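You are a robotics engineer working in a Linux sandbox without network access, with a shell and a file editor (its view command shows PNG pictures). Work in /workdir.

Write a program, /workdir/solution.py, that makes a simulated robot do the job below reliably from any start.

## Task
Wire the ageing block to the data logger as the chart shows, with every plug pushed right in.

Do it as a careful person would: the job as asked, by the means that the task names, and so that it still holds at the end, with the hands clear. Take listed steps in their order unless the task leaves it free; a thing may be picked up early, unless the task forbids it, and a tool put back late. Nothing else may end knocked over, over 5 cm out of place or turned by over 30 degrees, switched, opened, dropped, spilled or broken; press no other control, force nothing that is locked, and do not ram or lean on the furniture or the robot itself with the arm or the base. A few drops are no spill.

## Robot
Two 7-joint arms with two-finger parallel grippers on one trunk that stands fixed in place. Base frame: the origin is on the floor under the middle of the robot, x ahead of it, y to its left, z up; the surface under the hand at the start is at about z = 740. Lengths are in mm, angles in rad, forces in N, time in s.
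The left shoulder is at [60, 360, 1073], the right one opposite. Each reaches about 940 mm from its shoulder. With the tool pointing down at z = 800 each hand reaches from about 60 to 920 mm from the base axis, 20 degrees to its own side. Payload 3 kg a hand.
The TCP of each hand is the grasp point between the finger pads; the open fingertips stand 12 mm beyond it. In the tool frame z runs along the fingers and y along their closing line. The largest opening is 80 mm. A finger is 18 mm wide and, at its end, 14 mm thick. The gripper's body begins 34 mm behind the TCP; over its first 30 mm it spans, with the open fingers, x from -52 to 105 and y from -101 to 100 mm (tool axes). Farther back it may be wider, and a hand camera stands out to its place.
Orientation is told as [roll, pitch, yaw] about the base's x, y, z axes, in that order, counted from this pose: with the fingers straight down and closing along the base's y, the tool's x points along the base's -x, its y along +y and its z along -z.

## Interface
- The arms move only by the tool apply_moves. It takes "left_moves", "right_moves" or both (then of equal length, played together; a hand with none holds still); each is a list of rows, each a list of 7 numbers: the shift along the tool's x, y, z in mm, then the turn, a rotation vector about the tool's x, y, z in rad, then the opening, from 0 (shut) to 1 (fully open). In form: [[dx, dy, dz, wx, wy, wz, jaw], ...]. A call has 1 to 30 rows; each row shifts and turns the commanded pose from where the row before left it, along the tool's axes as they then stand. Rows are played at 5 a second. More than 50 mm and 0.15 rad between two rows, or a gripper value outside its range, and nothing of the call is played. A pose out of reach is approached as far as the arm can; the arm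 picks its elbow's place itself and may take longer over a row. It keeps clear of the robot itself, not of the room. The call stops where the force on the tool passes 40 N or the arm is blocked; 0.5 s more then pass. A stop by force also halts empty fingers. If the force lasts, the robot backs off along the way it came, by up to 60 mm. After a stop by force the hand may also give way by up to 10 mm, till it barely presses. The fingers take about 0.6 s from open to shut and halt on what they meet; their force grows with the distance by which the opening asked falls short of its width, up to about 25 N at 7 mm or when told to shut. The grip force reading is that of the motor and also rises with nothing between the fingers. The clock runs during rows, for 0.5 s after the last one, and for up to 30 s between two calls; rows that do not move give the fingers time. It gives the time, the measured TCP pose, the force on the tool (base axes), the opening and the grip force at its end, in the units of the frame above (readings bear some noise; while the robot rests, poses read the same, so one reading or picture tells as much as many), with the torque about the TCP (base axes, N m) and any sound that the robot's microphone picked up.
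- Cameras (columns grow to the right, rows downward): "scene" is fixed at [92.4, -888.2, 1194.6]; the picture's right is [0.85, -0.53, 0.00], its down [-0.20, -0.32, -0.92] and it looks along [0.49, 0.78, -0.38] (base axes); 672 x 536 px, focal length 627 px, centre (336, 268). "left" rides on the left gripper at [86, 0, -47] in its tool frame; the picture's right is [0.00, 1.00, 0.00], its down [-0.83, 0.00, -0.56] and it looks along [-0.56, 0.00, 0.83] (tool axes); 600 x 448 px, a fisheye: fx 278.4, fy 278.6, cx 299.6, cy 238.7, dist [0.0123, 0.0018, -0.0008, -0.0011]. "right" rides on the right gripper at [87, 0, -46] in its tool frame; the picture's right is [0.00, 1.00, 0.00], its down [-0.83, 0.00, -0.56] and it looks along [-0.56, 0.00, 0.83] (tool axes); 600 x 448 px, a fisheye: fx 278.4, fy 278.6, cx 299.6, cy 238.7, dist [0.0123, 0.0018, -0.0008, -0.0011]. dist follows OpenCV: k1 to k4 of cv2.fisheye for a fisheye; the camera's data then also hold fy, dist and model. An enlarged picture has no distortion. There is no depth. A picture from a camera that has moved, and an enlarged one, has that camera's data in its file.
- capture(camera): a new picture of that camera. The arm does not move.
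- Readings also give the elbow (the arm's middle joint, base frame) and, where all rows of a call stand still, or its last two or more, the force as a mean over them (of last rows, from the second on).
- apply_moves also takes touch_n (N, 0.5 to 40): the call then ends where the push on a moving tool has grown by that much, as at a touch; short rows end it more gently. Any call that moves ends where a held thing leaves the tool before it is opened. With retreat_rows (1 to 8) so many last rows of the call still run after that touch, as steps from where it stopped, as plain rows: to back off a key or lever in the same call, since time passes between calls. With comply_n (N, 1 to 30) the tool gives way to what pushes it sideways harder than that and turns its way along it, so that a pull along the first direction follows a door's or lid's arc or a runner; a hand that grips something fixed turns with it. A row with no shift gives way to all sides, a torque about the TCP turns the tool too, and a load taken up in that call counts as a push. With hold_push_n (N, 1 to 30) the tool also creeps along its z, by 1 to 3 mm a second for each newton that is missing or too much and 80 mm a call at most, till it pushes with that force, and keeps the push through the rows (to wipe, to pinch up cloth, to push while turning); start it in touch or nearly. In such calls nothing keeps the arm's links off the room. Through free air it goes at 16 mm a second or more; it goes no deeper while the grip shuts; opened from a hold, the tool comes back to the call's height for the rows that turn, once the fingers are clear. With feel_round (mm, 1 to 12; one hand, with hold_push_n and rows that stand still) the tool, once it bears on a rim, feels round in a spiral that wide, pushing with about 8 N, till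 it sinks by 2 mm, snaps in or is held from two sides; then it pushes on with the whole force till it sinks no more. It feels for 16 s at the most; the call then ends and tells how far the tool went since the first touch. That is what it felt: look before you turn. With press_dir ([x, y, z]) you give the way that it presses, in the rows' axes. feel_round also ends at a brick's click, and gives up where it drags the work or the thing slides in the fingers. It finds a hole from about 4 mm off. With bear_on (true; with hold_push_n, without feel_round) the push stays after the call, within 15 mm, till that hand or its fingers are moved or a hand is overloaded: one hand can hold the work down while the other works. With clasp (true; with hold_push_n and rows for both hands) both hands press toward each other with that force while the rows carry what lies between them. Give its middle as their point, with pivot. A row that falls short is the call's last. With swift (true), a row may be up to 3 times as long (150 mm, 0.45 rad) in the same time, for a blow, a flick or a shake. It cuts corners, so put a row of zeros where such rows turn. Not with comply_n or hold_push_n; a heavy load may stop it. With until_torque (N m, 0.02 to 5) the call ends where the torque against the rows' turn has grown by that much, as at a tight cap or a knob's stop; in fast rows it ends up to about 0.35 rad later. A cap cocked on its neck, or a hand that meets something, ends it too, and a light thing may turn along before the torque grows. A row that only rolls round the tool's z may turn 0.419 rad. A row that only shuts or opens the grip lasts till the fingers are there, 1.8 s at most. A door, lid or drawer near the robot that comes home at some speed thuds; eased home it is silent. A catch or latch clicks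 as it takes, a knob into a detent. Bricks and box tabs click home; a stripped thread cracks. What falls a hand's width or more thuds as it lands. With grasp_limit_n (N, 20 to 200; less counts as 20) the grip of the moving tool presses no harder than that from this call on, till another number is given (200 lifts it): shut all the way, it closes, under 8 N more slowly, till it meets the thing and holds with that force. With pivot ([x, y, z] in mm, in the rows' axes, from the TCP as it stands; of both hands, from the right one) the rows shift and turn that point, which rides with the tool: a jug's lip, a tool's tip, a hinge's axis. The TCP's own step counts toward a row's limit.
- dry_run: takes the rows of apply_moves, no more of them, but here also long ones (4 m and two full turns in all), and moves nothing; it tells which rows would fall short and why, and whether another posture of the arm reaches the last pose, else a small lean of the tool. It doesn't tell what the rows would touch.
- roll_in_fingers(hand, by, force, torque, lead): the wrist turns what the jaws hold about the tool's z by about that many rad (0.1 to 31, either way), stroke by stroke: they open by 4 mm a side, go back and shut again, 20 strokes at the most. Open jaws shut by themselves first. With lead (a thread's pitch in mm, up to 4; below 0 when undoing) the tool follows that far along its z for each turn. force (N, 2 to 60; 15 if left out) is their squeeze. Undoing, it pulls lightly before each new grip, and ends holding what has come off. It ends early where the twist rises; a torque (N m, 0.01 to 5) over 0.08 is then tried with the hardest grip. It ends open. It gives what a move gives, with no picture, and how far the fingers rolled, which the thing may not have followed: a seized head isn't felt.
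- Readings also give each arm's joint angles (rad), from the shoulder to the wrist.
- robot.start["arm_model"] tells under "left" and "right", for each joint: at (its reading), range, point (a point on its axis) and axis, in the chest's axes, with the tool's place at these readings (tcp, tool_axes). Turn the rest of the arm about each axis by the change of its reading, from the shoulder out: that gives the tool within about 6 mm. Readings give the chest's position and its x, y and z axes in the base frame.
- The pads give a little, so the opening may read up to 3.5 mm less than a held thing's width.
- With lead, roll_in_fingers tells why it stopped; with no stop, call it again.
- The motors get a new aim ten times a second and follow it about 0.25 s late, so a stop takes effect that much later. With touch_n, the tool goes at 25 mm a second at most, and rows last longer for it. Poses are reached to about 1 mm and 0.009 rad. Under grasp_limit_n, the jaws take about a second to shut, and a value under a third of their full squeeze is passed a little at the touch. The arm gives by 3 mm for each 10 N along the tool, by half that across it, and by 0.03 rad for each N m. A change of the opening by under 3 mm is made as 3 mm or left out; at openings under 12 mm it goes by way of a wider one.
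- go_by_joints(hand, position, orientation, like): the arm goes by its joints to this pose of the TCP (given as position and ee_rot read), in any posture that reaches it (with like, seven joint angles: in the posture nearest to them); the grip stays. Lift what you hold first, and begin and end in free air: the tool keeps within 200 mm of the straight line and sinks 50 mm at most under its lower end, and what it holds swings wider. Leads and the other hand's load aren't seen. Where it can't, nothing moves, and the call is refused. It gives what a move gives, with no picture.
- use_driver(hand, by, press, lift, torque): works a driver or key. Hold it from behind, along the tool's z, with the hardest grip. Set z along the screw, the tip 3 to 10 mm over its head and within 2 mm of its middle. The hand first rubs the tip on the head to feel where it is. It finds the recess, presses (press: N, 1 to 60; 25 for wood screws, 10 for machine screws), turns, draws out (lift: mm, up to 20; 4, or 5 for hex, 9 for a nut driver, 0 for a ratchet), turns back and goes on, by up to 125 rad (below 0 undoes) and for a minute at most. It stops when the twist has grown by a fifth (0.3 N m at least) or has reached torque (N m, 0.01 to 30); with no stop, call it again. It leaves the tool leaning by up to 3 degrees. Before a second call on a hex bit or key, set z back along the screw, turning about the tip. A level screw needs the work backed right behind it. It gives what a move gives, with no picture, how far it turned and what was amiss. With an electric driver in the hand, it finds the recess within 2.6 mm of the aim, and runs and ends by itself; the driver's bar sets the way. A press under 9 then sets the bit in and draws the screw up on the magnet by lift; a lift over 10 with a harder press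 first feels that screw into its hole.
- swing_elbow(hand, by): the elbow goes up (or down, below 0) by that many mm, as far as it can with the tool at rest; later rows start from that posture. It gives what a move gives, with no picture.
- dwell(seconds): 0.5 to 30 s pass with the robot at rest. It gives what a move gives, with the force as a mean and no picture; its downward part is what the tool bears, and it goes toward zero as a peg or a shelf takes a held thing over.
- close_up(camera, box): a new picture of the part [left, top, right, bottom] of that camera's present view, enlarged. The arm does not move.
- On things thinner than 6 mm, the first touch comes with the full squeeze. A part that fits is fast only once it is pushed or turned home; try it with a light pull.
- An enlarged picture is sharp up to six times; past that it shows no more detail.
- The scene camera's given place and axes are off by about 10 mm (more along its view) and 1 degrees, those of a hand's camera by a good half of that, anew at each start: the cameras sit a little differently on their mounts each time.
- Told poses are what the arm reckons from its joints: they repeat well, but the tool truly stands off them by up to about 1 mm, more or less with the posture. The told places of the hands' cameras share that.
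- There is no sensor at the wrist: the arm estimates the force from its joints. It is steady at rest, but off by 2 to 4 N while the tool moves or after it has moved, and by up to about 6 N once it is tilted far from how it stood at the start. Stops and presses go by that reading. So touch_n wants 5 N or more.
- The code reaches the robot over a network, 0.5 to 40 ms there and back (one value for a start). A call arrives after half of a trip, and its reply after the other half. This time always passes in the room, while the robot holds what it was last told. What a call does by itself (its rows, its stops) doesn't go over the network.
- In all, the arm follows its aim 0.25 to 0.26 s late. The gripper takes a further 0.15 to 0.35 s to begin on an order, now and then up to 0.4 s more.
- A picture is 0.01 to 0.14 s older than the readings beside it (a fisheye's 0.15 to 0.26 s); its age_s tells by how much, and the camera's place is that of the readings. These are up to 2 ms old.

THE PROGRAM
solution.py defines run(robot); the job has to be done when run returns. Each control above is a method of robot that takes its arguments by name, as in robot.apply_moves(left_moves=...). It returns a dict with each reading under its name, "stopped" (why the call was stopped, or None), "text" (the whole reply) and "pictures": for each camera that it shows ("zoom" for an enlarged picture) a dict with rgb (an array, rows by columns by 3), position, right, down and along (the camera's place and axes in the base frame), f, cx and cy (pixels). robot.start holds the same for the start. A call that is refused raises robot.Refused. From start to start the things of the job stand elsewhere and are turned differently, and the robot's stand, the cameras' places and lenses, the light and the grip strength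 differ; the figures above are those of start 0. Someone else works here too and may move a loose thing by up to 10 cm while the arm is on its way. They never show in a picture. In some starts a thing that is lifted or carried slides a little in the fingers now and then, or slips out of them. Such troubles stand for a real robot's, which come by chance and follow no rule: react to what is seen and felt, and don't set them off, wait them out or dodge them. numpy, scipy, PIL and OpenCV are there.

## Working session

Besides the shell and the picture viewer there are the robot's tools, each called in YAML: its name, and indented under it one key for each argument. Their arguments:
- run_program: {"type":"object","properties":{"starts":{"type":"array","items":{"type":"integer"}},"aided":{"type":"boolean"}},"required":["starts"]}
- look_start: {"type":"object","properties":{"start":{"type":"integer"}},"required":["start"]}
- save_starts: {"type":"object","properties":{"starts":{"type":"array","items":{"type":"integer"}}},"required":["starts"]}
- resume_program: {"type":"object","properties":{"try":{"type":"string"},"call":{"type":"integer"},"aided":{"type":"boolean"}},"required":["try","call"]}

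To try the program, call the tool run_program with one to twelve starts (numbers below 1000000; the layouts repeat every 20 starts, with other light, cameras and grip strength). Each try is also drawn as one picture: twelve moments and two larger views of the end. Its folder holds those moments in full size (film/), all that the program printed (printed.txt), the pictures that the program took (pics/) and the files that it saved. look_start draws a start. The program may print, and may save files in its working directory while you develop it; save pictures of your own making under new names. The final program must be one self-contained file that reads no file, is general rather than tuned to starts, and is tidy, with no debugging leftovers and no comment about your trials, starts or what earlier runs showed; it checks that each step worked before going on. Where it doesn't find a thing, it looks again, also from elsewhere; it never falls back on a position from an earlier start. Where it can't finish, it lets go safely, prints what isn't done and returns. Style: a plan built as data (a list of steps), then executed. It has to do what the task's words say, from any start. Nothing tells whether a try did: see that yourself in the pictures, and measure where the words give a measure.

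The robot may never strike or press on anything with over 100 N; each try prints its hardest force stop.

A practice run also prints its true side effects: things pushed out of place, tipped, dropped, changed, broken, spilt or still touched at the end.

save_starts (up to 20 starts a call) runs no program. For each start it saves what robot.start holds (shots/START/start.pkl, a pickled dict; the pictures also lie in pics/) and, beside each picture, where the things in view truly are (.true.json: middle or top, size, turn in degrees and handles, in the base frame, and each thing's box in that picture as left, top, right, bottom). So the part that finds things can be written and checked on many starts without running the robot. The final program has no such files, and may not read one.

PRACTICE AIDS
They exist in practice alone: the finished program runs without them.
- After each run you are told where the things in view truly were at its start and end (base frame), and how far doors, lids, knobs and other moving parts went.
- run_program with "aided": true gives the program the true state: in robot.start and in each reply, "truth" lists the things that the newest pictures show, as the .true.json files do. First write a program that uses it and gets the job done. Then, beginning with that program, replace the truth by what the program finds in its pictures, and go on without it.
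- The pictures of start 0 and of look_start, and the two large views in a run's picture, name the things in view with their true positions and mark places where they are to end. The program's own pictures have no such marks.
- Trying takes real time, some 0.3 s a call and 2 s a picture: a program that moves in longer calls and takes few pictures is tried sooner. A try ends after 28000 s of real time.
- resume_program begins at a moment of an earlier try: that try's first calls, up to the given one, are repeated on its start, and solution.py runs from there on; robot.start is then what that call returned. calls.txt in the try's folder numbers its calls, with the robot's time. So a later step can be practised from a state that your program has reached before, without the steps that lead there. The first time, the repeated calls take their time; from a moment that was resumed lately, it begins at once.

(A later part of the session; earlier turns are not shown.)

```bash
cd /workdir; cat src/e_hand.py src/f_bench.py
```

```text
# ---------------------------------------------------------------- the hands

FULL_OPENING = 80.0
ARM_SPAN = 700.0        # shoulder to wrist, a little short of stretched
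WRIST_BACK = 207.0      # from the TCP
WRIST_MIDDLE, WRIST_TURN = 43.0, 142.0
ROW_TURN = 8.0
HOME_JOINTS = [-2.25, 1.37, 2.08, 2.7, -1.03, 1.6, 0.5]     # rad; from here the arm gets all over the bench

# The gripper as cuboids in the tool frame: palm, front box, camera and wrist.
HAND_PARTS = [((-21, -103, -118), (21, 103, -37)), ((-53, -18, -88), (-21, 18, -42)),
              ((21, -18, -90), (113, 18, -52)), ((-55, -55, -330), (55, 55, -118))]


@dataclass
class Pose:
    position: np.ndarray
    yaw: float = 0.0
    lean: float = 0.0
    roll: float = 0.0

    @property
    def angles(self):
        return np.array([self.yaw, self.lean, self.roll])

    @property
    def axes(self):
        return tool_axes(*self.angles)

    def shifted(self, shift):
        return replace(self, position=self.position + shift)

    def backed(self, distance):
        return self.shifted(-distance * self.axes[:, 2])

    def at(self, height):
        return replace(self, position=at_height(self.position, height))

    def steps_to(self, goal, stride, turn=ROW_TURN):
        """Evenly spaced poses up to `goal`, itself included."""
        way, turns = goal.position - self.position, goal.angles - self.angles
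        count = int(np.ceil(max(np.linalg.norm(way) / stride, np.abs(turns).sum() / turn, 1e-6)))
        return [Pose(self.position + way * part, *self.angles + turns * part) for part in np.arange(1, count + 1) / count]

    def solids(self, opening):
        """The room that the gripper takes up at this pose."""
        tips, knuckles = opening / 2 + 14, opening / 2 + 27
        parts = HAND_PARTS + [((-9, -tips, -5), (9, tips, 12)), ((-11, -knuckles, -37), (11, knuckles, -14))]
        axes = self.axes
        return [Solid.spanning(self.position, axes, low, high) for low, high in parts]


class Hand:
    """One arm with its gripper and camera."""

    def __init__(self, robot, name):
        self.robot, self.name = robot, name
        self.side = 1.0 if name == "left" else -1.0
        self.shoulder = np.array([60.0, 360.0 * self.side, 1073.0])
        self.mount = np.zeros(7)
        self.shade = None       # the table's colour to this camera
        self.opening = FULL_OPENING
        self.reply = robot.start
        self.aim = self.tool
        self.yaw = 0.0
        camera, (position, axes) = View(robot.start["pictures"][name]), self.tool
        self.tool_from_camera = camera.axes @ (position - camera.position), camera.axes @ axes

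    def reading(self, name):
        return np.array(self.reply[f"{self.name}_{name}"], float)

    @property
    def tool(self):
        turn = Rotation.from_euler("xyz", self.reading("ee_rot")).as_matrix()
        return self.reading("position"), turn @ tool_axes()

    @property
    def width(self):
        return float(self.reading("gripper_width"))

    @property
    def pose(self):
        position, axes = self.aim
        yaw, roll, dip = Rotation.from_matrix(axes @ tool_axes()).as_euler("ZXY", degrees=True)
        return Pose(position, self.yaw + wrap(yaw - self.yaw), -dip, roll)

    @property
    def home(self):
        return Pose(at_height((370, 470 * self.side), 280))

    def fitted(self, pose):
        """The pose with the yaw that the wrist can take; None if it is out of the arm's reach."""
        along = pose.axes[:, 2]
        way = pose.position - WRIST_BACK * along - self.shoulder
        span = np.hypot(way @ along, np.linalg.norm(np.cross(way, along)) - 88)
        middle = bearing(way) - WRIST_MIDDLE * self.side
        turn = wrap(pose.yaw - middle)
        return replace(pose, yaw=middle + turn) if 215 < span < ARM_SPAN and abs(turn) < WRIST_TURN else None

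    def solids(self, pose, opening):
        """The room that the gripper and the forearm take up at a pose."""
        wrist = pose.position - WRIST_BACK * pose.axes[:, 2]
        return pose.solids(opening) + [Solid.spanning(wrist, body_axes(bearing(self.shoulder - wrist), 10),
                                                      (0, -75, -60), (350, 75, 70))]

    def rows(self, poses):
        (position, axes), rows = self.aim, []
        for pose in poses:
            turn = Rotation.from_matrix(axes.T @ pose.axes).as_rotvec()
            rows.append([*map(float, [*axes.T @ (pose.position - position), *turn]), self.opening / FULL_OPENING])
            position, axes = pose.position, pose.axes
        return {f"{self.name}_moves": rows}

    def path(self, stations, *strides):
        legs = zip([self.pose, *stations], stations)
        return [pose for here, there in legs for pose in here.steps_to(there, *strides)]

    def manages(self, stations):
        """Whether the arm could go through the poses from where it is."""
        return "every row is in reach" in self.robot.dry_run(**self.rows(self.path(stations, 1000, 80)))["text"]

    def feel(self, *stations, stride=40.0, opening=None, settle=0, **options):
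        """Go through the poses; returns why the arm stopped early, or None."""
        if opening is not None:
            self.opening = float(opening)
        poses = self.path(stations, stride) + [stations[-1]] * settle
        for first in range(0, len(poses), 30):
            batch = poses[first:first + 30]
            self.reply = self.robot.apply_moves(**self.rows(batch), **options)
            position, axes = self.tool
            self.yaw = min(batch[::-1], key=lambda pose: np.linalg.norm(pose.position - position)
                           + 100 * np.linalg.norm(pose.axes - axes)).yaw
            lag, twist = batch[-1].position - position, Rotation.from_matrix(axes.T @ batch[-1].axes).as_rotvec()
            if self.reply["stopped"] or np.linalg.norm(lag) > 15 or np.linalg.norm(twist) > 0.1:
                self.aim = position, axes
                return self.reply["stopped"] or "it fell short"
            self.aim = position + lag / 2, axes @ Rotation.from_rotvec(twist / 2).as_matrix()
        return None

    def move(self, *stations, **options):
        stopped = self.feel(*stations, **options)
        if stopped:
            raise Trouble(f"the {self.name} arm stopped: {stopped}")

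    def change_posture(self, joints, shift=np.zeros(3)):
        try:
            self.reply = self.robot.go_by_joints(hand=self.name, position=(self.reading("position") + shift).tolist(),
                                                 orientation=self.reading("ee_rot").tolist(), like=list(joints))
            self.aim = self.tool
        except self.robot.Refused as refusal:
            print(f"the {self.name} arm keeps its posture: {refusal}")

    def unwind(self):
        """At home: take up the usual posture again."""
        if np.abs(self.reading("joint angles") - HOME_JOINTS).max() > 1.0:
            self.change_posture(HOME_JOINTS)

    def unlock(self):
        """Bend the elbow again if it has gone straight; rows cannot do that."""
        joints, inward = self.reading("joint angles"), ahead(bearing(self.shoulder - self.tool[0]))
        if joints[3] < 0.55:
            self.change_posture([*joints[:3].tolist(), 1.0, *joints[4:].tolist()], 35 * inward + 15 * UP)

    def feel_for_hole(self, way):
        """Press lightly along `way` and feel round till what is held sinks in."""
        self.reply = self.robot.apply_moves(**self.rows([self.pose] * 2), hold_push_n=10, feel_round=12,
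                                            press_dir=(way @ self.aim[1]).tolist())
        self.aim = self.tool

    def bear_down(self, force):
        """Press on what the fingers touch, and keep pressing while the other hand works."""
        self.reply = self.robot.apply_moves(**self.rows([self.pose] * 8), hold_push_n=force, bear_on=True,
                                            press_dir=(-UP @ self.aim[1]).tolist())
        self.aim = self.tool

    def heard(self, sound):
        return sound in self.reply.get("heard", "")

    def set_opening(self, opening):
        self.move(self.pose, opening=opening, settle=4)

    def fingers(self):
        position, axes = self.tool
        return [Solid(position + axes @ [0, side * (self.width / 2 + 14), -14], axes, np.array([11, 15, 26]))
                for side in (-1, 1)]

    def look(self, box=None):
        """A picture from the hand's camera, or an enlarged one of the part `box` of it."""
        if box is None:
            picture = self.robot.capture(camera=self.name)["pictures"][self.name]
        else:
            picture = self.robot.close_up(camera=self.name, box=box)["pictures"]["zoom"]
        camera = View(picture)
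        offset, turn = self.tool_from_camera
        return View(picture, (camera.position + offset @ camera.axes, camera.axes.T @ turn), self.mount)


# ---------------------------------------------------------------- the bench

SAFE_HEIGHT = 165.0     # the fingers pass over both boxes


class Bench:
    """What is known about the bench, and the skills that work on it."""

    def __init__(self, robot):
        self.hands = {name: Hand(robot, name) for name in ("left", "right")}
        self.block = Box("ageing block", "ABCDE", (160, 105, 30), clutter=21.0)
        self.logger = Box("data logger", "12345", (60, 160, 25))
        self.chart = None
        self.wiring = {}        # colour: (cell, channel)
        self.plugged = {}       # socket: colour
        self.lying = {}         # colour: its loose plugs, where they were last seen
        self.logger_start = None

    @property
    def boxes(self):
        return self.block, self.logger

    def box_of(self, socket):
        return self.block if socket in self.block.sockets else self.logger

    def seat(self, socket, colour=None, gap=0.0):
        return self.box_of(socket).seat(socket, colour, gap)

    def remember(self, box):
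        box = box.placed(*box.middle[:2], box.heading)
        if box.name == self.block.name:
            self.block = box
            return
        if self.logger_start and np.linalg.norm(box.centre - self.logger.centre) > 35:
            self.logger_start = box     # farther than a nudge takes it: someone has given it a new place
        self.logger = box

    # ------------------------------------------------------------ getting about

    def obstacles(self):
        solids = [solid for thing in (*self.boxes, self.chart)
                  if thing is not None and thing.middle is not None for solid in thing.solids()]
        return solids + [self.seat(socket, colour).solid() for socket, colour in self.plugged.items()]

    def clearance(self, poses, opening):
        obstacles = self.obstacles()
        return min(least_gap(pose.solids(opening), obstacles) for pose in poses) if obstacles else np.inf

    def route(self, hand, goal):
        """The stations to `goal`: straight if that is clear, else over the top of everything."""
        here = hand.pose
        raised = [pose.at(max(pose.position[2] - TABLE, SAFE_HEIGHT)) for pose in (here, goal)]
        drawn_back = [pose.shifted([-100, 0, 0]) for pose in raised]
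        routes = [[goal], [*raised, goal], [raised[0], *drawn_back, raised[1], goal]]
        enough = min(15.0, self.clearance([here, goal], FULL_OPENING) - 0.5)
        margins = (self.clearance(hand.path(route, 20), FULL_OPENING) for route in routes)
        return next((route for route, margin in zip(routes, margins) if margin >= enough), routes[-1])

    def other(self, hand):
        return self.hands["right" if hand.name == "left" else "left"]

    def park(self, hand):
        if np.linalg.norm(hand.pose.position - hand.home.position) > 20:
            hand.move(*self.route(hand, hand.home))
            hand.unwind()

    def travel(self, hand, goal, **options):
        self.park(self.other(hand))
        hand.move(*self.route(hand, goal), **options)

    def manages(self, hand, first, *rest):
        """Whether a hand could travel to a pose and go on through others."""
        self.park(self.other(hand))
        return hand.manages([*self.route(hand, first), *rest])

    def look_from(self, hand, pose, box=None, **options):
        self.travel(hand, pose, settle=2, **options)
        return hand.look(box)

    def facing(self, box):
        """A pose from which the camera sees a box's whole face, clear of the fingers."""
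        return Pose(at_height(box.middle - 130 * ahead(box.heading), 150), box.heading, 38)

    # ------------------------------------------------------------ the survey

    def find_boxes(self, hand):
        for x, y, height in ((420, 0, 210), (380, 80, 250), (380, -120, 250), (500, 0, 270)):
            view = self.look_from(hand, Pose(at_height((x, y), height), 0, 32))
            found = [search_box(box, view) for box in self.boxes]
            if None not in found:
                for box in found:
                    self.remember(box)
                return view
        raise Trouble("the ageing block and the data logger were not both found")

    def find_pads(self, hand):
        for x, y, lean in ((460, 480, -25), (420, 420, -35), (520, 540, -30), (480, 300, -40)):
            view = self.look_from(hand, Pose(at_height((x, y * hand.side), 260), 0, lean), opening=FULL_OPENING)
            pads = pad_corners(view, hand.width)
            if pads:
                mount, _, _ = fit_mount(view, pads, [], [])
                if np.linalg.norm(mount[:3]) < 45 and np.linalg.norm(mount[3:6]) < np.radians(3):
                    hand.mount = mount
                    return view, pads
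        raise Trouble(f"the {hand.name} camera does not show the finger pads")

    def calibrate(self, name):
        """Work out how a hand's camera sits, from its own pads and from both socket rows."""
        hand = self.hands[name]
        pad_view, pads = self.find_pads(hand)
        hand.shade = table_shade(pad_view)
        views = [self.find_boxes(hand)]
        between = (self.block.middle + self.logger.middle) / 2
        poses = [Pose(at_height(between - [50, 0, 0], 190), -25 * hand.side, 8), *map(self.facing, self.boxes)]
        views += [self.look_from(hand, pose) for pose in poses]
        boxes = [replace(box, face=None) for box in self.boxes]
        for reach in (12.0, 4.0):
            views = [view.remounted(hand.mount) for view in views]
            seen = [(view, [sightings(box, view, reach) for box in boxes]) for view in views]
            hand.mount, boxes, error = fit_mount(pad_view, pads, seen, boxes)
        if error > 0.8:
            raise Trouble(f"the {name} camera's pictures disagree by {error:.1f} mm")
        for box, view in zip(boxes, views[-2:]):
            view = view.remounted(hand.mount)
            box = refine_box(box, view, least=5)
            if box is None:
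                raise Trouble("a socket row was not where it had just been seen")
            box.learn_face(view)
            self.remember(box)
        self.logger_start = self.logger_start or self.logger

    def study_chart(self):
        hand = self.hands["right"]
        near = (self.block.centre + self.logger.centre) / 2 + [220, 0, 0]
        for back, side, height in ((470, 0, 310), (520, -80, 290), (420, 80, 340)):
            stand = at_height((max(near[0] - back, 400), near[1] + side), height)
            view = self.look_from(hand, Pose(stand, 0, 55), box=[130, 100, 470, 354])
            self.chart = find_chart(view, near)
            self.wiring = self.chart and read_chart(self.chart, view, self.boxes)
            if self.wiring:
                print("chart:", ", ".join(f"{cell}-{colour}-{channel}" for colour, (cell, channel) in self.wiring.items()))
                return
        raise Trouble("the chart could not be read")

    def note_boxes(self, view, wanted):
        """Bring the boxes' places up to date from a picture; returns the wanted one as seen, or None."""
        found = refine_box(wanted, view) or search_box(wanted, view)
        if found:
            self.remember(found)
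        return found

    def relocate(self, hand, box):
        if not self.note_boxes(self.look_from(hand, self.facing(box)), box):
            self.find_boxes(hand)

    def overhead(self, hand, point, height):
        """A pose from which the hand's camera looks down on a point from `height`; None if there is none."""
        for back in (0.2, 0.45, 0.7, 1.0):
            pose = Pose(np.zeros(3), 0.0, np.degrees(np.arctan(back)) - 26)
            pose = pose.shifted(at_height(point, height) - [back * height, 0, 0] - pose.axes @ [87, 0, -46])
            if hand.fitted(pose) and self.clearance([pose], FULL_OPENING) > 20 and self.manages(hand, pose):
                return pose
        return None

    def hand_for(self, point):
        return self.hands["left" if point[1] > 0 else "right"]

    def map_round(self, point):
        """A map of the table round a point; None if no camera gets there."""
        hand = self.hand_for(point)
        pose = self.overhead(hand, point, 300.0)
        if pose is None:
            return None
        view = self.look_from(hand, pose, opening=FULL_OPENING)
        return TableMap(view, hand.shade, self.obstacles() + hand.fingers(), 380)

    @property
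    def forecourt(self):
        """The middle of the free table in front of the boxes."""
        return (self.block.middle + self.logger.middle) / 2 - [130, 0, 0]

    def lookouts(self):
        """Points to look down on, which between them cover the table."""
        return [self.forecourt + [forward, left, 0] for forward, left in (
            (100, 370), (100, -370), (0, 0), (300, 330), (300, -330), (-40, 200), (-40, -200), (100, 560), (100, -560))]

    def survey_leads(self):
        for point in self.lookouts():
            table = self.map_round(point)
            for colour in self.wiring if table else ():
                plugs = table.plugs(colour)
                if len(plugs) > len(self.lying.get(colour, ())):
                    self.lying[colour] = plugs
            if self.lying.keys() == self.wiring.keys():
                return

    def find_plugs(self, colour):
        """(map, plugs): a lead's loose plugs, seen from close above; there may be none."""
        points = [plug.centre for plug in self.lying.get(colour, ())] + self.lookouts()
        for _ in range(len(points) + 6):
            table = self.map_round(points.pop(0)) if points else None
            plugs = table.plugs(colour) if table else []
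            near = [plug for plug in plugs if np.linalg.norm((plug.centre - table.view.position)[:2]) < 260]
            if near:
                self.lying[colour] = plugs
                return table, near
            points[:0] = [plug.centre for plug in plugs[:1]]
        return None, []
```

```bash
cd /workdir; cat src/g_fetch.py
```

```text
# ---------------------------------------------------------------- getting hold of a plug

GRIP_HEIGHT = 16.2      # of the TCP over the face that a plug lies on
GRIP_OPENING, PINCH_OPENING, PASS_OPENING = 29.0, 16.0, 44.0
HOVER = 85.0
PULL_HEIGHT = 26.0      # pinching fingers pass over loose plugs
CARRY_HEIGHT = 125.0    # a held plug passes over the logger
CORD_SPAN = 400.0       # how far a plug may be taken from the other one's socket


@dataclass
class Grip:
    """A way to hold a plug from above.  The default one, on a flat plug, is the one for plugging in."""
    hand: Hand
    about: float = 0.0      # the hand's yaw from the plug's heading
    lean: float = 20.0
    forward: float = -7.0   # the TCP from the middle of the plug's body

    def pose(self, plug, roll=0.0):
        up = -tool_axes(plug.heading, 0.0, roll)[:, 2]
        position = plug.centre + self.forward * ahead(plug.heading) + (GRIP_HEIGHT - plug.half[2]) * up
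        return Pose(position, plug.heading + self.about, self.lean, -roll if self.about else roll)

    def on(self, plug):
        """The hand's pose; None if it is out of reach."""
        return self.hand.fitted(self.pose(plug))


def nose_grips(hand):
    """Grips on the broad faces of a plug's front, which leave its sides free for the other hand."""
    return [Grip(hand, 180.0, 20.0, 16.0), Grip(hand, 0.0, -20.0, 16.0)]


def carrying_grips(hand):
    return [Grip(hand, 0.0, 0.0, 0.0), Grip(hand), Grip(hand, 180.0, 0.0, 0.0), Grip(hand, 180.0, 20.0, 7.0)]


def holds_plug(hand, on_side=False):
    """Whether the shut fingers stand as far apart as a plug is broad."""
    return abs(hand.width + 0.7 - (PLUG_HEIGHT if on_side else PLUG_WIDTH)) < 1.4


def trailed(plug, length, start, end):
    """Where a plug comes to lie when its cord, held `length` from it, is drawn from `start` to `end`."""
    def following(point, leader, slack):
        way = at_height(point, 0) - at_height(leader, 0)
        return point - way * max(0.0, 1.0 - slack / (np.linalg.norm(way) + 1e-9))

    back = PLUG_LENGTH / 2 + RELIEF_LENGTH
    centre, tail = plug.centre, plug.point(-back)
    for point in np.linspace(start, end, 12):
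        tail = following(tail, point, length - back)
        centre = following(centre, tail, back)
    return Plug(plug.colour, centre, bearing(centre - tail)).lying()


class Fetcher(Bench):
    """The skills that get a plug off the table into a hand."""

    def __init__(self, robot):
        super().__init__(robot)
        self.held = None        # (grip, the plug as it was picked up) while a hand holds one
        self.snags = []         # places on the table where a grip has failed
        self.felt = None        # a plug that the fingers found to lie otherwise than it looked
        self.goes = 0           # how often the present plug has been gone for

    def fetch(self, colour, socket, placers):
        """Get a plug of this colour into the first of `placers` that can take it to the socket."""
        seat = self.seat(socket, gap=-8)
        placers = [Grip(hand) for hand in placers if Grip(hand).on(seat)]
        if not placers:
            raise Trouble(f"neither hand reaches socket {socket}")
        for _ in range(6):
            table, plugs = self.find_plugs(colour)
            if not plugs:
                self.reel_in(colour)
                continue
            plugs = sorted(map(self.as_felt, plugs), key=lambda plug: self.rank(plug, seat))
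            allowed, self.goes = 16 + 25 * self.goes, self.goes + 1
            plugs_free = [plug for plug in plugs if not self.snagged(plug.centre)]
            for placer, plug in product(placers, plugs_free):
                for grip in nose_grips(self.other(placer.hand)) if plug.on_side else [placer]:
                    if (self.in_the_way(table, table.low, grip, plug) < 12
                            and self.in_the_way(table, table.empty, grip, plug) < allowed and self.can_take(grip, plug, 4.0)
                            and self.can_bring(grip, plug, self.meeting(plug) if plug.on_side else seat)):
                        self.pick(grip, plug)
                        if plug.on_side:
                            self.hand_over(placer)
                        return
            if not self.relay(table, plugs_free, placers[0]):
                self.draw_out(plugs, placers[0])
        raise Trouble(f"no {colour} plug could be brought within reach")

    @staticmethod
    def rank(plug, seat):
        return np.linalg.norm(plug.centre - seat.centre)

    def as_felt(self, plug):
        known = self.felt and np.linalg.norm((plug.centre - self.felt.centre)[:2]) < 12
        return plug.lying(self.felt.on_side) if known else plug

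    @staticmethod
    def in_the_way(table, layer, grip, plug):
        """How much of the table, where the fingers come down beside a plug, is not in a layer."""
        pose = grip.pose(plug)
        return table.outside(layer | table.behind([plug.solid()]), pose.position + 9 * pose.axes[:, 2],
                             plug.heading, 26, GRIP_OPENING + 31)

    def snagged(self, point):
        return any(np.linalg.norm((point - snag)[:2]) < 8 for snag in self.snags)

    def can_take(self, grip, plug, margin):
        """Whether a hand reaches a plug on the table and has room there."""
        pose = grip.on(plug)
        return bool(pose and grip.hand.fitted(pose.at(CARRY_HEIGHT))
                    and self.clearance([pose, pose.shifted(40 * UP)], GRIP_OPENING) > margin)

    def can_bring(self, grip, plug, place):
        start, end = grip.on(plug), grip.on(place)
        return bool(end) and self.manages(grip.hand, start.shifted(HOVER * UP), start, *self.haul(start, end), end)

    def tethered(self, colour, point, slack=0.0):
        """Whether a point is too far from the socket that holds the lead's other plug."""
        return any(np.linalg.norm(point - self.seat(socket).centre) > CORD_SPAN - slack
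                   for socket, held in self.plugged.items() if held == colour)

    def pick(self, grip, plug):
        """Look at the plug once more from just above it, then take it."""
        hand = grip.hand
        view = self.look_from(hand, grip.on(plug).shifted(HOVER * UP), opening=GRIP_OPENING)
        seen, contrast = fit_plug(view, likeness(view.rgb / hand.shade, plug.colour), plug, (3, 3, 0, 5, 0))
        pose = grip.on(seen)
        self.snags.append(plug.centre)
        if contrast < 0.15 or pose is None:
            raise Trouble(f"the {plug.colour} plug is no longer where it was seen")
        hand.move(pose.shifted(25 * UP), stride=15)
        hand.feel(pose, stride=5, touch_n=7, settle=1)
        if hand.tool[0][2] > pose.position[2] + 3.5:
            raise Trouble(f"the fingers met something above the {plug.colour} plug")
        hand.set_opening(0)
        if not holds_plug(hand, plug.on_side):
            width = hand.width
            if holds_plug(hand, not plug.on_side) and not self.felt:
                self.felt = seen.lying(not plug.on_side)
                self.snags.pop()
            hand.set_opening(max(GRIP_OPENING, width + 4))
            raise Trouble(f"the fingers shut to {width:.0f} mm, not as on the {plug.colour} plug that was seen")
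        self.snags.pop()
        self.held, self.felt = (grip, seen), None
        self.lying[plug.colour] = [other for other in self.lying[plug.colour]
                                   if np.linalg.norm(other.centre - plug.centre) > 15]

    def haul(self, start, end):
        """The stations that take a held plug from one pose to over another, round the front of the boxes."""
        start, end = start.at(CARRY_HEIGHT), end.at(CARRY_HEIGHT)
        lane = min(box.middle[0] for box in self.boxes) - 130
        back, over = (pose.shifted([min(0.0, lane - pose.position[0]), 0, 0]) for pose in (start, end))
        for route in ([start, end], [start, back, end]):
            poses = [pose for here, there in zip(route, route[1:]) for pose in here.steps_to(there, 20)]
            if self.clearance([pose.shifted(25 * (ahead(pose.yaw) - UP)) for pose in poses], PLUG_WIDTH) > 5:
                return route
        return [start, back, over, end]

    def carry(self, place):
        """Bring the held plug to over a place."""
        grip, plug = self.held
        if grip.on(place) is None:
            raise Trouble(f"the {grip.hand.name} hand does not reach where the {plug.colour} plug is to go")
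        grip.hand.move(*self.haul(grip.hand.pose, grip.on(place)), stride=25, settle=2)
        if grip.hand.width < PLUG_HEIGHT - 3:
            raise Trouble(f"the {plug.colour} plug has left the fingers")

    @staticmethod
    def lay_down(hand, pose):
        hand.feel(pose.shifted(25 * UP), stride=15)
        hand.feel(pose, stride=5, touch_n=7)
        hand.set_opening(hand.width + 9)
        hand.move(hand.pose.shifted(50 * UP), stride=20)

    def put_down(self, spot):
        grip, plug = self.held
        spot = spot.lying(plug.on_side)
        self.lying[spot.colour].insert(0, spot)
        self.carry(spot)
        self.held = None
        self.lay_down(grip.hand, grip.on(spot).shifted(UP))

    def relay(self, table, plugs, taker):
        """Move a plug, held any way round, to a bare spot where `taker` works; tells whether that could be done."""
        grips = [grip for pair in zip(*map(carrying_grips, (taker.hand, self.other(taker.hand)))) for grip in pair]
        holds = [(grip, plug) for grip, plug in product(grips, plugs)
                 if self.can_take(grip, plug, 4.0) and self.in_the_way(table, table.low, grip, plug) < 12]
        table = holds and self.map_round(self.forecourt)
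        if not table:
            return False
        spots = [Plug(plugs[0].colour, self.forecourt + [forward, left, 0], heading).lying()
                 for forward, left, heading in product(range(-90, 91, 18), range(-340, 341, 20), (-30, 0, 30))]
        spots.sort(key=lambda spot: 4 * table.outside(table.bare, spot.centre, spot.heading, 64, 68)
                   + table.outside(table.bare, spot.centre, spot.heading, 110, 100)
                   + 4 * abs(spot.heading) + np.linalg.norm(spot.centre - plugs[0].centre))
        spots = list(islice((spot for spot in spots if not self.tethered(spot.colour, spot.centre)
                             and self.can_take(taker, spot, 20.0)), 150))
        for grip, plug in holds:
            turners = nose_grips(self.other(taker.hand)) if plug.on_side else [taker]
            for spot in islice((spot for spot in spots if self.can_take(grip, spot, 10.0)
                                and any(self.can_take(turner, spot, 10.0) for turner in turners)), 3):
                if self.can_bring(grip, plug, spot) and (grip.hand is taker.hand or self.can_bring(taker, spot, spot)):
                    self.pick(grip, plug)
                    self.put_down(spot)
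                    return True
        return False

    # ------------------------------------------------------------ from hand to hand

    def meeting(self, plug):
        """The place in the air where both hands take hold of a plug."""
        return replace(plug, centre=at_height(self.forecourt - [MEET_BACK, 0, 0], MEET_HEIGHT), heading=0.0)

    def at_meeting(self, grip, plug):
        """A hand's pose there.  Each is rolled to its own side, so that the two stand at right angles."""
        return replace(grip.pose(self.meeting(plug), -45.0 * grip.hand.side), yaw=-grip.about * grip.hand.side)

    def join(self, taker):
        """Bring the held plug to the meeting place, where the other hand takes hold of it too."""
        giver, plug = self.held
        self.carry(self.meeting(plug))
        giver.hand.move(giver.on(self.meeting(plug)), self.at_meeting(giver, plug), stride=25)
        pose = self.at_meeting(taker, replace(plug, on_side=not plug.on_side))
        taker.hand.move(pose.backed(130), pose.backed(35), opening=PASS_OPENING)
        stopped = taker.hand.feel(pose, stride=5, touch_n=9, settle=1)
        if not stopped:
            taker.hand.set_opening(0)
        if stopped or not holds_plug(taker.hand, not plug.on_side):
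            self.part(taker.hand)
            raise Trouble(f"the {taker.hand.name} hand did not get hold of the {plug.colour} plug in the other one")

    def part(self, leaver):
        """One hand lets go at the meeting place and leaves; the other one rights itself."""
        leaver.set_opening(PASS_OPENING)
        leaver.move(leaver.pose.backed(130), stride=20)
        leaver.move(leaver.home)
        leaver.unwind()
        keeper = self.other(leaver)
        keeper.move(replace(keeper.pose, roll=0.0))

    def hand_over(self, taker):
        """A plug that lay on its side is flat in the hand that takes it from the side."""
        giver, plug = self.held
        self.join(taker)
        self.held = taker, self.meeting(plug).lying()
        self.part(giver.hand)

    def level(self):
        """The other hand squares the plug by its broad faces while the fingers take a new hold."""
        hand = self.held[0].hand
        self.join(nose_grips(self.other(hand))[NOSE])
        hand.set_opening(GRIP_OPENING)
        hand.set_opening(0)
        self.part(self.other(hand))

    # ------------------------------------------------------------ by the cord

    def pinches(self, table, course):
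        """(cost, hand, pose, length of cord up to the plug, its heading there) for places to pinch a cord."""
        free = table.bare | table.under(course)
        for index in range(3, len(course), 2):
            (point, heading), length = course[index], 32 + 6 * index
            for hand in self.hands.values() if not self.snagged(point) else ():
                for skew, about, lean in product((0, -25, 25, -45, 45), (0, 180), (0, 20)):
                    pose = hand.fitted(Pose(at_height(point, 13.5 + lean / 10), heading + skew + about, lean))
                    if pose and self.clearance([pose, pose.shifted(40 * UP)], PINCH_OPENING) > 5:
                        litter = table.outside(free, point, pose.yaw, 24, PINCH_OPENING + 30)
                        yield abs(skew) + 2 * litter, hand, pose, length, heading
                        break

    def awkwardness(self, table, free, spot, taker):
        """How badly a plug would lie at a spot."""
        room = min(30.0, self.clearance([taker.pose(spot)], GRIP_OPENING))
        reach = 0 if taker.on(spot) else 40 if Grip(self.other(taker.hand)).on(spot) else 100
        return (5 * (30 - room) + reach + table.outside(free, spot.centre, spot.heading, 60, 70) / 6
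                + table.outside(table.top, spot.centre - [50, 0, 0], 0, 100, 100) / 15)

    def can_pull_to(self, hand, end):
        fitted = hand.fitted(end)
        return fitted and abs(fitted.yaw - end.yaw) < 1 and end.position[0] > 260 and self.clearance([end], 0) > 4

    def pulls(self, table, plug, taker):
        """(cost, hand, stations, spot): for the best few pinches, the straight pulls that do most good."""
        course = table.cord(plug)[:50]
        free = table.bare | table.behind([plug.solid()]) | table.under(course[:40])
        pinches = [(cost + 0.3 * length, hand, pose, length, heading)
                   for cost, hand, pose, length, heading in self.pinches(table, course)]
        for cost, hand, pinch, length, heading in sorted(pinches, key=lambda pinch: pinch[0])[:6]:
            rated = []
            for turn in range(-150, 181, 30):
                for distance in range(40, 281, 30):
                    end = pinch.at(PULL_HEIGHT).shifted(-distance * ahead(heading + turn))
                    if not self.can_pull_to(hand, end) or self.tethered(plug.colour, end.position, length - 40):
                        break
                    spot = trailed(plug, length, pinch.position, end.position)
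                    if np.linalg.norm(spot.centre - plug.centre) > 25:
                        rated.append((cost + 0.4 * (distance + abs(turn)) + self.awkwardness(table, free, spot, taker),
                                      hand, [pinch, pinch.at(PULL_HEIGHT), end], spot))
            yield from sorted(rated, key=lambda pull: pull[0])[:2]

    def draw_out(self, plugs, taker):
        """Pull a plug that the hands cannot get at toward the open, by its cord."""
        table = self.map_round(plugs[0].centre - [70, 0, 0])
        pulls = [pull for plug in plugs if table for pull in self.pulls(table, plug, taker)]
        for _, hand, stations, spot in sorted(pulls, key=lambda pull: pull[0]):
            if self.pull(hand, *stations):
                self.lying[spot.colour] = [spot]
                return
        self.snags.clear()
        raise Trouble(f"the {plugs[0].colour} lead lies where the hands get at neither plug nor cord")

    def reel_in(self, colour):
        """Follow a lead from its socket to where it goes out of sight, and draw that part toward the boxes."""
        seats = [self.seat(socket, colour) for socket, held in self.plugged.items() if held == colour]
        table = seats and self.map_round(seats[0].centre - [140, 0, 0])
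        course = table.cord(seats[0]) if table else []
        pulls = []
        for cost, hand, pinch, length, _ in self.pinches(table, course) if course else ():
            for forward, left in product(range(-20, 61, 20), range(-400, 401, 25)):
                end = replace(pinch, position=at_height(self.forecourt + [forward, left, 0], 60))
                gain = (end.position - pinch.position)[0] + 0.3 * abs((end.position - pinch.position)[1])
                if length > 6 * len(course) - 90 and gain > 50 and np.linalg.norm(end.position - seats[0].centre) < length - 25:
                    pulls.append((cost / 4 - gain, hand, pinch, end))
        for _, hand, pinch, end in sorted(pulls, key=lambda pull: pull[0])[:60]:
            if self.can_pull_to(hand, end.at(17)) and self.pull(hand, pinch, pinch.at(60).shifted([20, 0, 0]), end):
                return
        raise Trouble(f"no loose {colour} plug was found")

    def pull(self, hand, pinch, *stations):
        """Pinch a cord and take it through some stations; tells whether the arm could do that."""
        if not self.manages(hand, pinch.shifted(HOVER * UP), pinch, *stations):
            return False
        self.snags.append(pinch.position)
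        self.travel(hand, pinch.shifted(HOVER * UP), opening=PINCH_OPENING)
        hand.move(pinch.shifted(20 * UP), stride=12)
        hand.feel(pinch, stride=5, touch_n=7)
        hand.set_opening(0)
        if hand.width > 1.0:
            hand.feel(*stations, stride=15)
        self.lay_down(hand, hand.pose.at(17))
        return True
MEET_BACK, MEET_HEIGHT, NOSE = 20.0, 190.0, 0
```

```bash
cd /workdir; cat src/h_wiring.py src/i_plan.py; cat devrun.py; cat dv.py; cat rec.py
```

```text
# ---------------------------------------------------------------- plugging in

RELEASE_OPENING = 27.0
HOLD_FORCE = 28.0

# A plug jams when it is over 2 degrees askew, and its cord tends to tip it nose up in the fingers.
# It is offered with each of these changes of lean, and squared up by the other hand at each None.
LEANS = [1.0, None, 1.0, -2.0, None, 1.0]


class Wirer(Fetcher):
    """The skills that get a plug into its socket."""

    def connect(self, colour, socket):
        if self.plugged.get(socket) != colour:
            self.make_room(socket)
            near = self.hand_for(self.seat(socket).centre) if socket in self.block.sockets else self.hands[
                "left" if self.logger.sockets.index(socket) < 3 else "right"]
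            self.fetch(colour, socket, [near, self.other(near)])
            self.insert(socket)
            self.goes, self.snags = 0, []

    def crowding(self, logger, sockets):
        """For each socket, how much more room the hand needs beside the other box."""
        boxes, grip = ((self.block, logger), (logger, self.block)), Grip(self.hands["left"])
        return np.array([max(0.0, 8.0 - least_gap(grip.pose(box.seat(socket)).solids(0)[:1], other.solids()[:1]))
                         for socket in sockets for box, other in boxes if socket in box.sockets])

    def make_room(self, socket):
        """The hand is wider than a socket row's margin, so the other box must not stand too proud."""
        waiting = [socket] + [other for box in self.boxes for other in box.sockets if other not in self.plugged]
        weights = np.r_[10.0, np.full(len(waiting) - 1, 0.5)]
        for _ in range(10):
            if self.crowding(self.logger, [socket])[0] < 3.0:
                return
            self.nudge(lambda logger: weights @ self.crowding(logger, waiting) + self.strayed(logger) ** 2 / 60)
        raise Trouble(f"there is no room for the hand at socket {socket}")

    def strayed(self, logger):
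        """How far the logger is from its first place; a degree of turn counts as 1.6 mm."""
        return max(np.linalg.norm(logger.centre - self.logger_start.centre),
                   1.6 * abs(logger.heading - self.logger_start.heading))

    def restore_logger(self):
        for _ in range(6):
            if self.strayed(self.logger) < 38:
                return
            self.nudge(self.strayed)
        raise Trouble("the logger is not back in its place")

    def nudge(self, cost):
        """One stroke of the shut fingers against the logger's top edge, the one that lowers `cost` most."""
        self.relocate(self.hands["right"], self.logger)
        others = [solid for thing in (self.block, self.chart) for solid in thing.solids()]
        best, choice = cost(self.logger), None
        for way, left in product((1, -1), range(-80, 81, 20)):
            logger, (start, end) = self.logger, self.logger.stroke(way, left, 24)
            hand = next((hand for hand in (self.hands["right"], self.hands["left"])
                         if hand.fitted(start.at(SAFE_HEIGHT)) and hand.fitted(end)), None)
            if hand is None or self.clearance(start.at(SAFE_HEIGHT).steps_to(start, 20), 0) < 3:
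                continue
            room = min(4.0, least_gap(logger.solids(), others))
            for length in range(4, 130, 4):
                logger = logger.pushed(way, left, 4)
                if least_gap(logger.solids(), others) < room:
                    break
                if cost(logger) + 0.05 * length < best:
                    best, choice = cost(logger) + 0.05 * length, (hand, way, left, length)
        if choice is None:
            raise Trouble("the logger cannot be shifted the way it has to go")
        hand, way, left, length = choice
        start, end = self.logger.stroke(way, left, min(length, 36))
        if not hand.fitted(end):
            start, end = self.logger.stroke(way, left, 24)
        self.travel(hand, start.at(SAFE_HEIGHT), opening=0)
        hand.move(start, stride=10, touch_n=12)
        hand.feel(end, stride=4)
        hand.unlock()
        hand.move(start, start.at(SAFE_HEIGHT), stride=20)
        self.relocate(hand, self.logger)

    def holds(self, hand, socket):
        """Routes to poses in which a hand's open fingers bear on the logger's lid beside the other hand, best first."""
        logger, placer = self.logger, self.other(hand)
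        forward, left = ahead(logger.heading), leftward(logger.heading)
        line = (logger.socket(socket) - logger.middle) @ left
        taken = placer.solids(Grip(placer).pose(logger.seat(socket, gap=5)), PLUG_WIDTH)
        obstacles = self.obstacles()
        choices = product(range(-80, 81, 20), (-48, -40, -30, -15, 0, 15, 30), (0, -25, 25), range(0, 360, 15))
        for side, lean, depth, yaw in sorted(choices, key=lambda hold: abs(hold[0] - line) + 1.5 * abs(hold[1]) + abs(hold[2]) / 5):
            tips = 47 * np.abs(leftward(yaw))
            pose = hand.fitted(Pose(at_height(logger.centre + depth * forward + side * left, BOX_HEIGHT + 14),
                                    logger.heading + yaw, lean))
            if pose is None or abs(depth) + tips[0] > 48 or abs(side) + tips[1] > 93:
                continue
            over = pose.shifted(35 * UP)
            route = [over.shifted(hand.side * 220 * left + 30 * UP), over, pose]
            if (hand.fitted(over) and least_gap(hand.solids(pose, FULL_OPENING), taken) > HAND_GAP
                    and least_gap(pose.solids(FULL_OPENING)[:4], obstacles) > 5
                    and all(least_gap(hand.solids(step, FULL_OPENING), taken) > HAND_GAP
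                            and least_gap(step.solids(FULL_OPENING), obstacles) > 5 for step in hand.path(route[:2], 40, 30))):
                yield route

    def hold_logger(self, hand, socket):
        """Press the logger down with one hand; returns that hand's way back, or None if it has no room."""
        for aside, over, pose in islice(self.holds(hand, socket), 12):
            if hand.manages([aside, over, pose]):
                hand.move(aside, over, pose.shifted(10 * UP), opening=FULL_OPENING)
                hand.feel(pose.shifted(-6 * UP), stride=3, touch_n=8)
                hand.bear_down(HOLD_FORCE)
                return [over, aside, hand.home]
        return None

    def insert(self, socket):
        _, plug = self.held
        for lean in LEANS:
            if lean is None:
                self.level()
            elif self.offer(socket, lean):
                return
        raise Trouble(f"the {plug.colour} plug did not snap into socket {socket}")

    def offer(self, socket, lean):
        """One go at pushing the held plug home; tells whether it was heard to snap in."""
        grip, plug = self.held
        hand, helper = grip.hand, self.other(grip.hand)
        self.carry(self.seat(socket, gap=60))
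        box = self.note_boxes(hand.look(), self.box_of(socket))
        if box is None:
            raise Trouble(f"the {self.box_of(socket).name} is not where it was")
        home, way = grip.on(self.seat(socket)), ahead(box.heading)
        if home is None or self.crowding(self.logger, [socket])[0] > 7.0:
            raise Trouble(f"the hand no longer gets to socket {socket}")
        home = replace(home, lean=home.lean + lean)
        gate = home.shifted(-38 * way)
        hand.move(gate.at(CARRY_HEIGHT), gate.shifted(15 * UP), gate, gate.shifted(16 * way), stride=10, settle=1)
        way_back = socket in self.logger.sockets and self.hold_logger(helper, socket)
        hand.feel_for_hole(way)
        gap = (home.position - hand.tool[0]) @ way
        entered = gap < 8 or gap < PIN_LENGTH and "sank" in (hand.reply["stopped"] or "")
        snapped = entered and self.push_home(hand, way, firm=bool(way_back) or socket in self.block.sockets)
        if snapped:
            self.plugged[socket], self.held = plug.colour, None
            self.let_go(hand, way)
        else:
            hand.move(hand.pose.shifted(-30 * way), stride=5)
        if way_back:
            helper.move(*way_back)
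            helper.unwind()
        return snapped

    @staticmethod
    def push_home(hand, way, firm):
        """One push from where the pins have entered, and more of them if the box stands firm."""
        start = hand.pose
        for depth in (10, 13, 16) if firm else (11,):
            if hand.heard("snap") or hand.feel(start.shifted(depth * way), stride=6 if firm else 20, settle=1):
                break
        return hand.heard("snap")

    @staticmethod
    def let_go(hand, way):
        hand.move(replace(hand.pose, position=hand.tool[0] + 0.5 * way), settle=1)
        hand.set_opening(RELEASE_OPENING)
        hand.move(hand.pose.shifted(40 * UP - 8 * way), stride=12)

    def inspect(self):
        """Look along both socket rows, and forget every plug that is not seen in its socket."""
        for box in self.boxes:
            hand = self.hand_for(box.middle)
            pose = Pose(at_height(box.middle - 70 * ahead(box.heading), 160), box.heading, 15)
            view = self.look_from(hand, pose, opening=FULL_OPENING)
            seen = self.note_boxes(view, box)
            if seen is None:
                raise Trouble(f"the {box.name} is not where it was")
            for socket in sorted(set(box.sockets) & set(self.plugged)):
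                seat = seen.seat(socket, self.plugged[socket])
                plug, contrast = fit_plug(view, likeness(view.rgb / hand.shade, seat.colour),
                                          seen.seat(socket, seat.colour, 3), (5, 0.5, 0.2, 1, 1))
                L("   seated", socket, seat.colour, (seat.centre - plug.centre) @ seat.axes[:, 0], contrast)

    def recover(self):
        """Put back whatever a hand still holds, bring both hands clear and see where the logger is."""
        holder = self.held and self.held[0].hand
        if holder and holder.width < PLUG_HEIGHT - 3:
            self.held = holder = None
        for hand in self.hands.values():
            hand.unlock()
            if hand is not holder:
                hand.feel(hand.pose.at(max(SAFE_HEIGHT, hand.pose.position[2] - TABLE)), stride=15)
                self.park(hand)
        if holder:
            holder.feel(holder.pose.shifted(-20 * ahead(holder.pose.yaw)), stride=10)
            self.put_down(self.held[1])
        if self.logger_start:
            self.relocate(self.hands["right"], self.logger)

    def withdraw(self):
        for hand in self.hands.values():
            self.park(hand)
HAND_GAP = 15.0


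# ---------------------------------------------------------------- the plan

SURVEY = [("calibrate", "left"), ("calibrate", "right"), ("study_chart",), ("survey_leads",)]


def wiring_steps(bench):
    """Leads nearest the boxes go first, and each goes to the nearer box first."""
    def place(colour):
        return np.mean([plug.centre for plug in bench.lying.get(colour, ())] or [bench.forecourt + [0, 999, 0]], axis=0)

    colours = sorted(bench.wiring, key=lambda colour: abs(place(colour)[1] - bench.forecourt[1]))
    return [("connect", colour, socket) for colour in colours for socket in sorted(
        bench.wiring[colour], key=lambda socket: np.linalg.norm(bench.seat(socket).centre - place(colour)))]


def attempt(bench, step, tries=5):
    """Carry out one step, tidying up after each failure; tells whether it worked."""
    name, *arguments = step
    troubled = False
    for _ in range(tries):
        try:
            if troubled:
                bench.recover()
            getattr(bench, name)(*arguments)
            return True
        except Trouble as trouble:
            print(f"{' '.join(step)}: {trouble}")
            troubled = True
    return False
"""dev driver"""
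import sys,time; sys.path.insert(0,'/workdir')
from rec import *
import core
from core import *
np.set_printoptions(precision=1,suppress=True)
def LL(*a): L(*[round(float(x),2) if isinstance(x,(float,np.floating)) else x for x in a])
core.L=LL
def P(*a): L('!!',*a)
core.print=P
def show(x):
    return x.name if isinstance(x,Hand) else (x.hand.name,x.about,x.lean) if isinstance(x,Grip) else (x.centre,round(float(x.heading)),'SIDE'*x.on_side) if isinstance(x,Plug) else (x.position,round(float(x.yaw)),x.lean) if isinstance(x,Pose) else x if isinstance(x,(str,float)) else ''
def trace(name):
    f=getattr(Wirer,name)
    def g(s,*a,**k):
        LL('  >',name,*map(show,a))
        o=f(s,*a,**k)
        if name=='pick' and s.hands['left'].robot.truth and PEEK: a[0].hand.look()
        return o
    setattr(Wirer,name,g)
PEEK=True
for n in('pick','pull','put_down','nudge','level','hand_over','reel_in','offer'): trace(n)
_look=Hand.look
def look(h,box=None):
    v=_look(h,box)
    if h.opening==0 and h.width>15:
        for t in h.robot.truth:
            if 'plug' in t['name'] and np.linalg.norm(np.array(t['centre'])-v.tool[0])<30:
                A=body_axes(h.pose.yaw); LL('  > held',(np.array(t['centre'])-v.tool[0])@A-[11,0,-9.7],t['tilt']-90)
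    return v
Hand.look=look
def dev(robot,resume=None,stop=99,tries=4):
    r=Rec(robot); t0=time.time(); L('T0',time.strftime('%H:%M:%S'))
    if resume: b=restore(r,*resume); k0=resume[1]
    else:
        b=Wirer(r); k0=0
        for s in SURVEY:
            if not attempt(b,s): return
        b.steps=wiring_steps(b)+[('inspect',),('withdraw',)]; L(b.steps)
    for k,s in enumerate(b.steps):
        if k<k0: continue
        if k>=stop: break
        checkpoint(b,r,k); L('==',s)
        if not attempt(b,s,tries): P('FAILED',s); break
    P('plugged',''.join(sorted(b.plugged)),'strayed',round(b.strayed(b.logger)),'real',round(time.time()-t0),'cpu',round(time.process_time()),time.strftime('%H:%M:%S'))
    print(len(b.plugged))

def begin(robot):
    r=Rec(robot); L('T0',time.strftime('%H:%M:%S')); b=Wirer(r)
    for s in SURVEY[:3]: assert attempt(b,s)
    return r,b
def startno(): return int(os.getcwd().split('start')[-1])
import sys,glob,pickle,json,importlib.util,numpy as np,cv2,time
def build():
    s=''.join(open(f).read() for f in sorted(glob.glob('/workdir/src/*.py')))
    open('/workdir/core.py','w').write(s)
build()
sys.path.insert(0,'/workdir')
from core import *
import core
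from mont import mont
def vload(f,h='right',mount=np.zeros(7)):
    p=pickle.load(open(f,'rb')); r=p['read']
    return View(p,(np.array(r[h+'_position']),Rotation.from_euler('xyz',r[h+'_ee_rot']).as_matrix()@np.diag([-1.,1,-1])),mount)
np.set_printoptions(precision=2,suppress=True,linewidth=200)
"""dev: robot proxy that logs and records"""
import pickle,numpy as np,os,time,builtins,sys,traceback
LOG=open('log.txt','a',buffering=1)
def L(*a): print(*a,file=LOG)
class Rec:
    def __init__(s,robot):
        s._r=robot; s.start=robot.start; s.Refused=robot.Refused; s.n=0; s.npic=0; s.truth=[]
        s.f=open('rec.pkl','wb'); pickle.dump(('start',{},dict(robot.start)),s.f)
    def __getattr__(s,name):
        fn=getattr(s._r,name)
        def call(**k):
            o=fn(**k); s.n+=1
            pickle.dump((name,k,o),s.f); s.f.flush()
            who=[f.name for f in traceback.extract_stack()[:-1] if f.filename.endswith('core.py') and f.name not in('move','feel','fly','look','run','look_from','travel')][-2:]
            if name=='apply_moves':
                h='left' if 'left_moves' in k else 'right'
                L(f'#{s.n}','/'.join(who),h[0],len(k[h+'_moves']),o[h+'_position'],np.degrees(o[h+'_ee_rot']).round().astype(int).tolist(),'F',o[h+'_force'],'w',o[h+'_gripper_width'],o['stopped'] or '',[l for l in o['text'].split('\n') if 'sound' in l or 'heard' in l or 'felt' in l or 'short' in l] or '')
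            elif name=='dry_run': L(f'#{s.n}','dry',o['text'][:150])
            elif name=='go_by_joints': L(f'#{s.n}','/'.join(who),name,o[k['hand']+'_position'],o[k['hand']+'_joint angles'])
            else: L(f'#{s.n}','/'.join(who),name,k.get('camera',''))
            s.truth=o.get('truth',s.truth)
            return o
        return call
def checkpoint(b,r,tag):
    for h in b.hands.values(): h.robot=None
    rep={n:h.reply for n,h in b.hands.items()}
    pickle.dump((r.n,b),open(f'state_{tag}.pkl','wb'))
    for h in b.hands.values(): h.robot=r
    L(f'== checkpoint {tag} call {r.n}')
def restore(r,tr,tag):
    r.n,b=pickle.load(open(f'/workdir/runs/{tr}/state_{tag}.pkl','rb'))
    for h in b.hands.values(): h.robot=r
    return b
```

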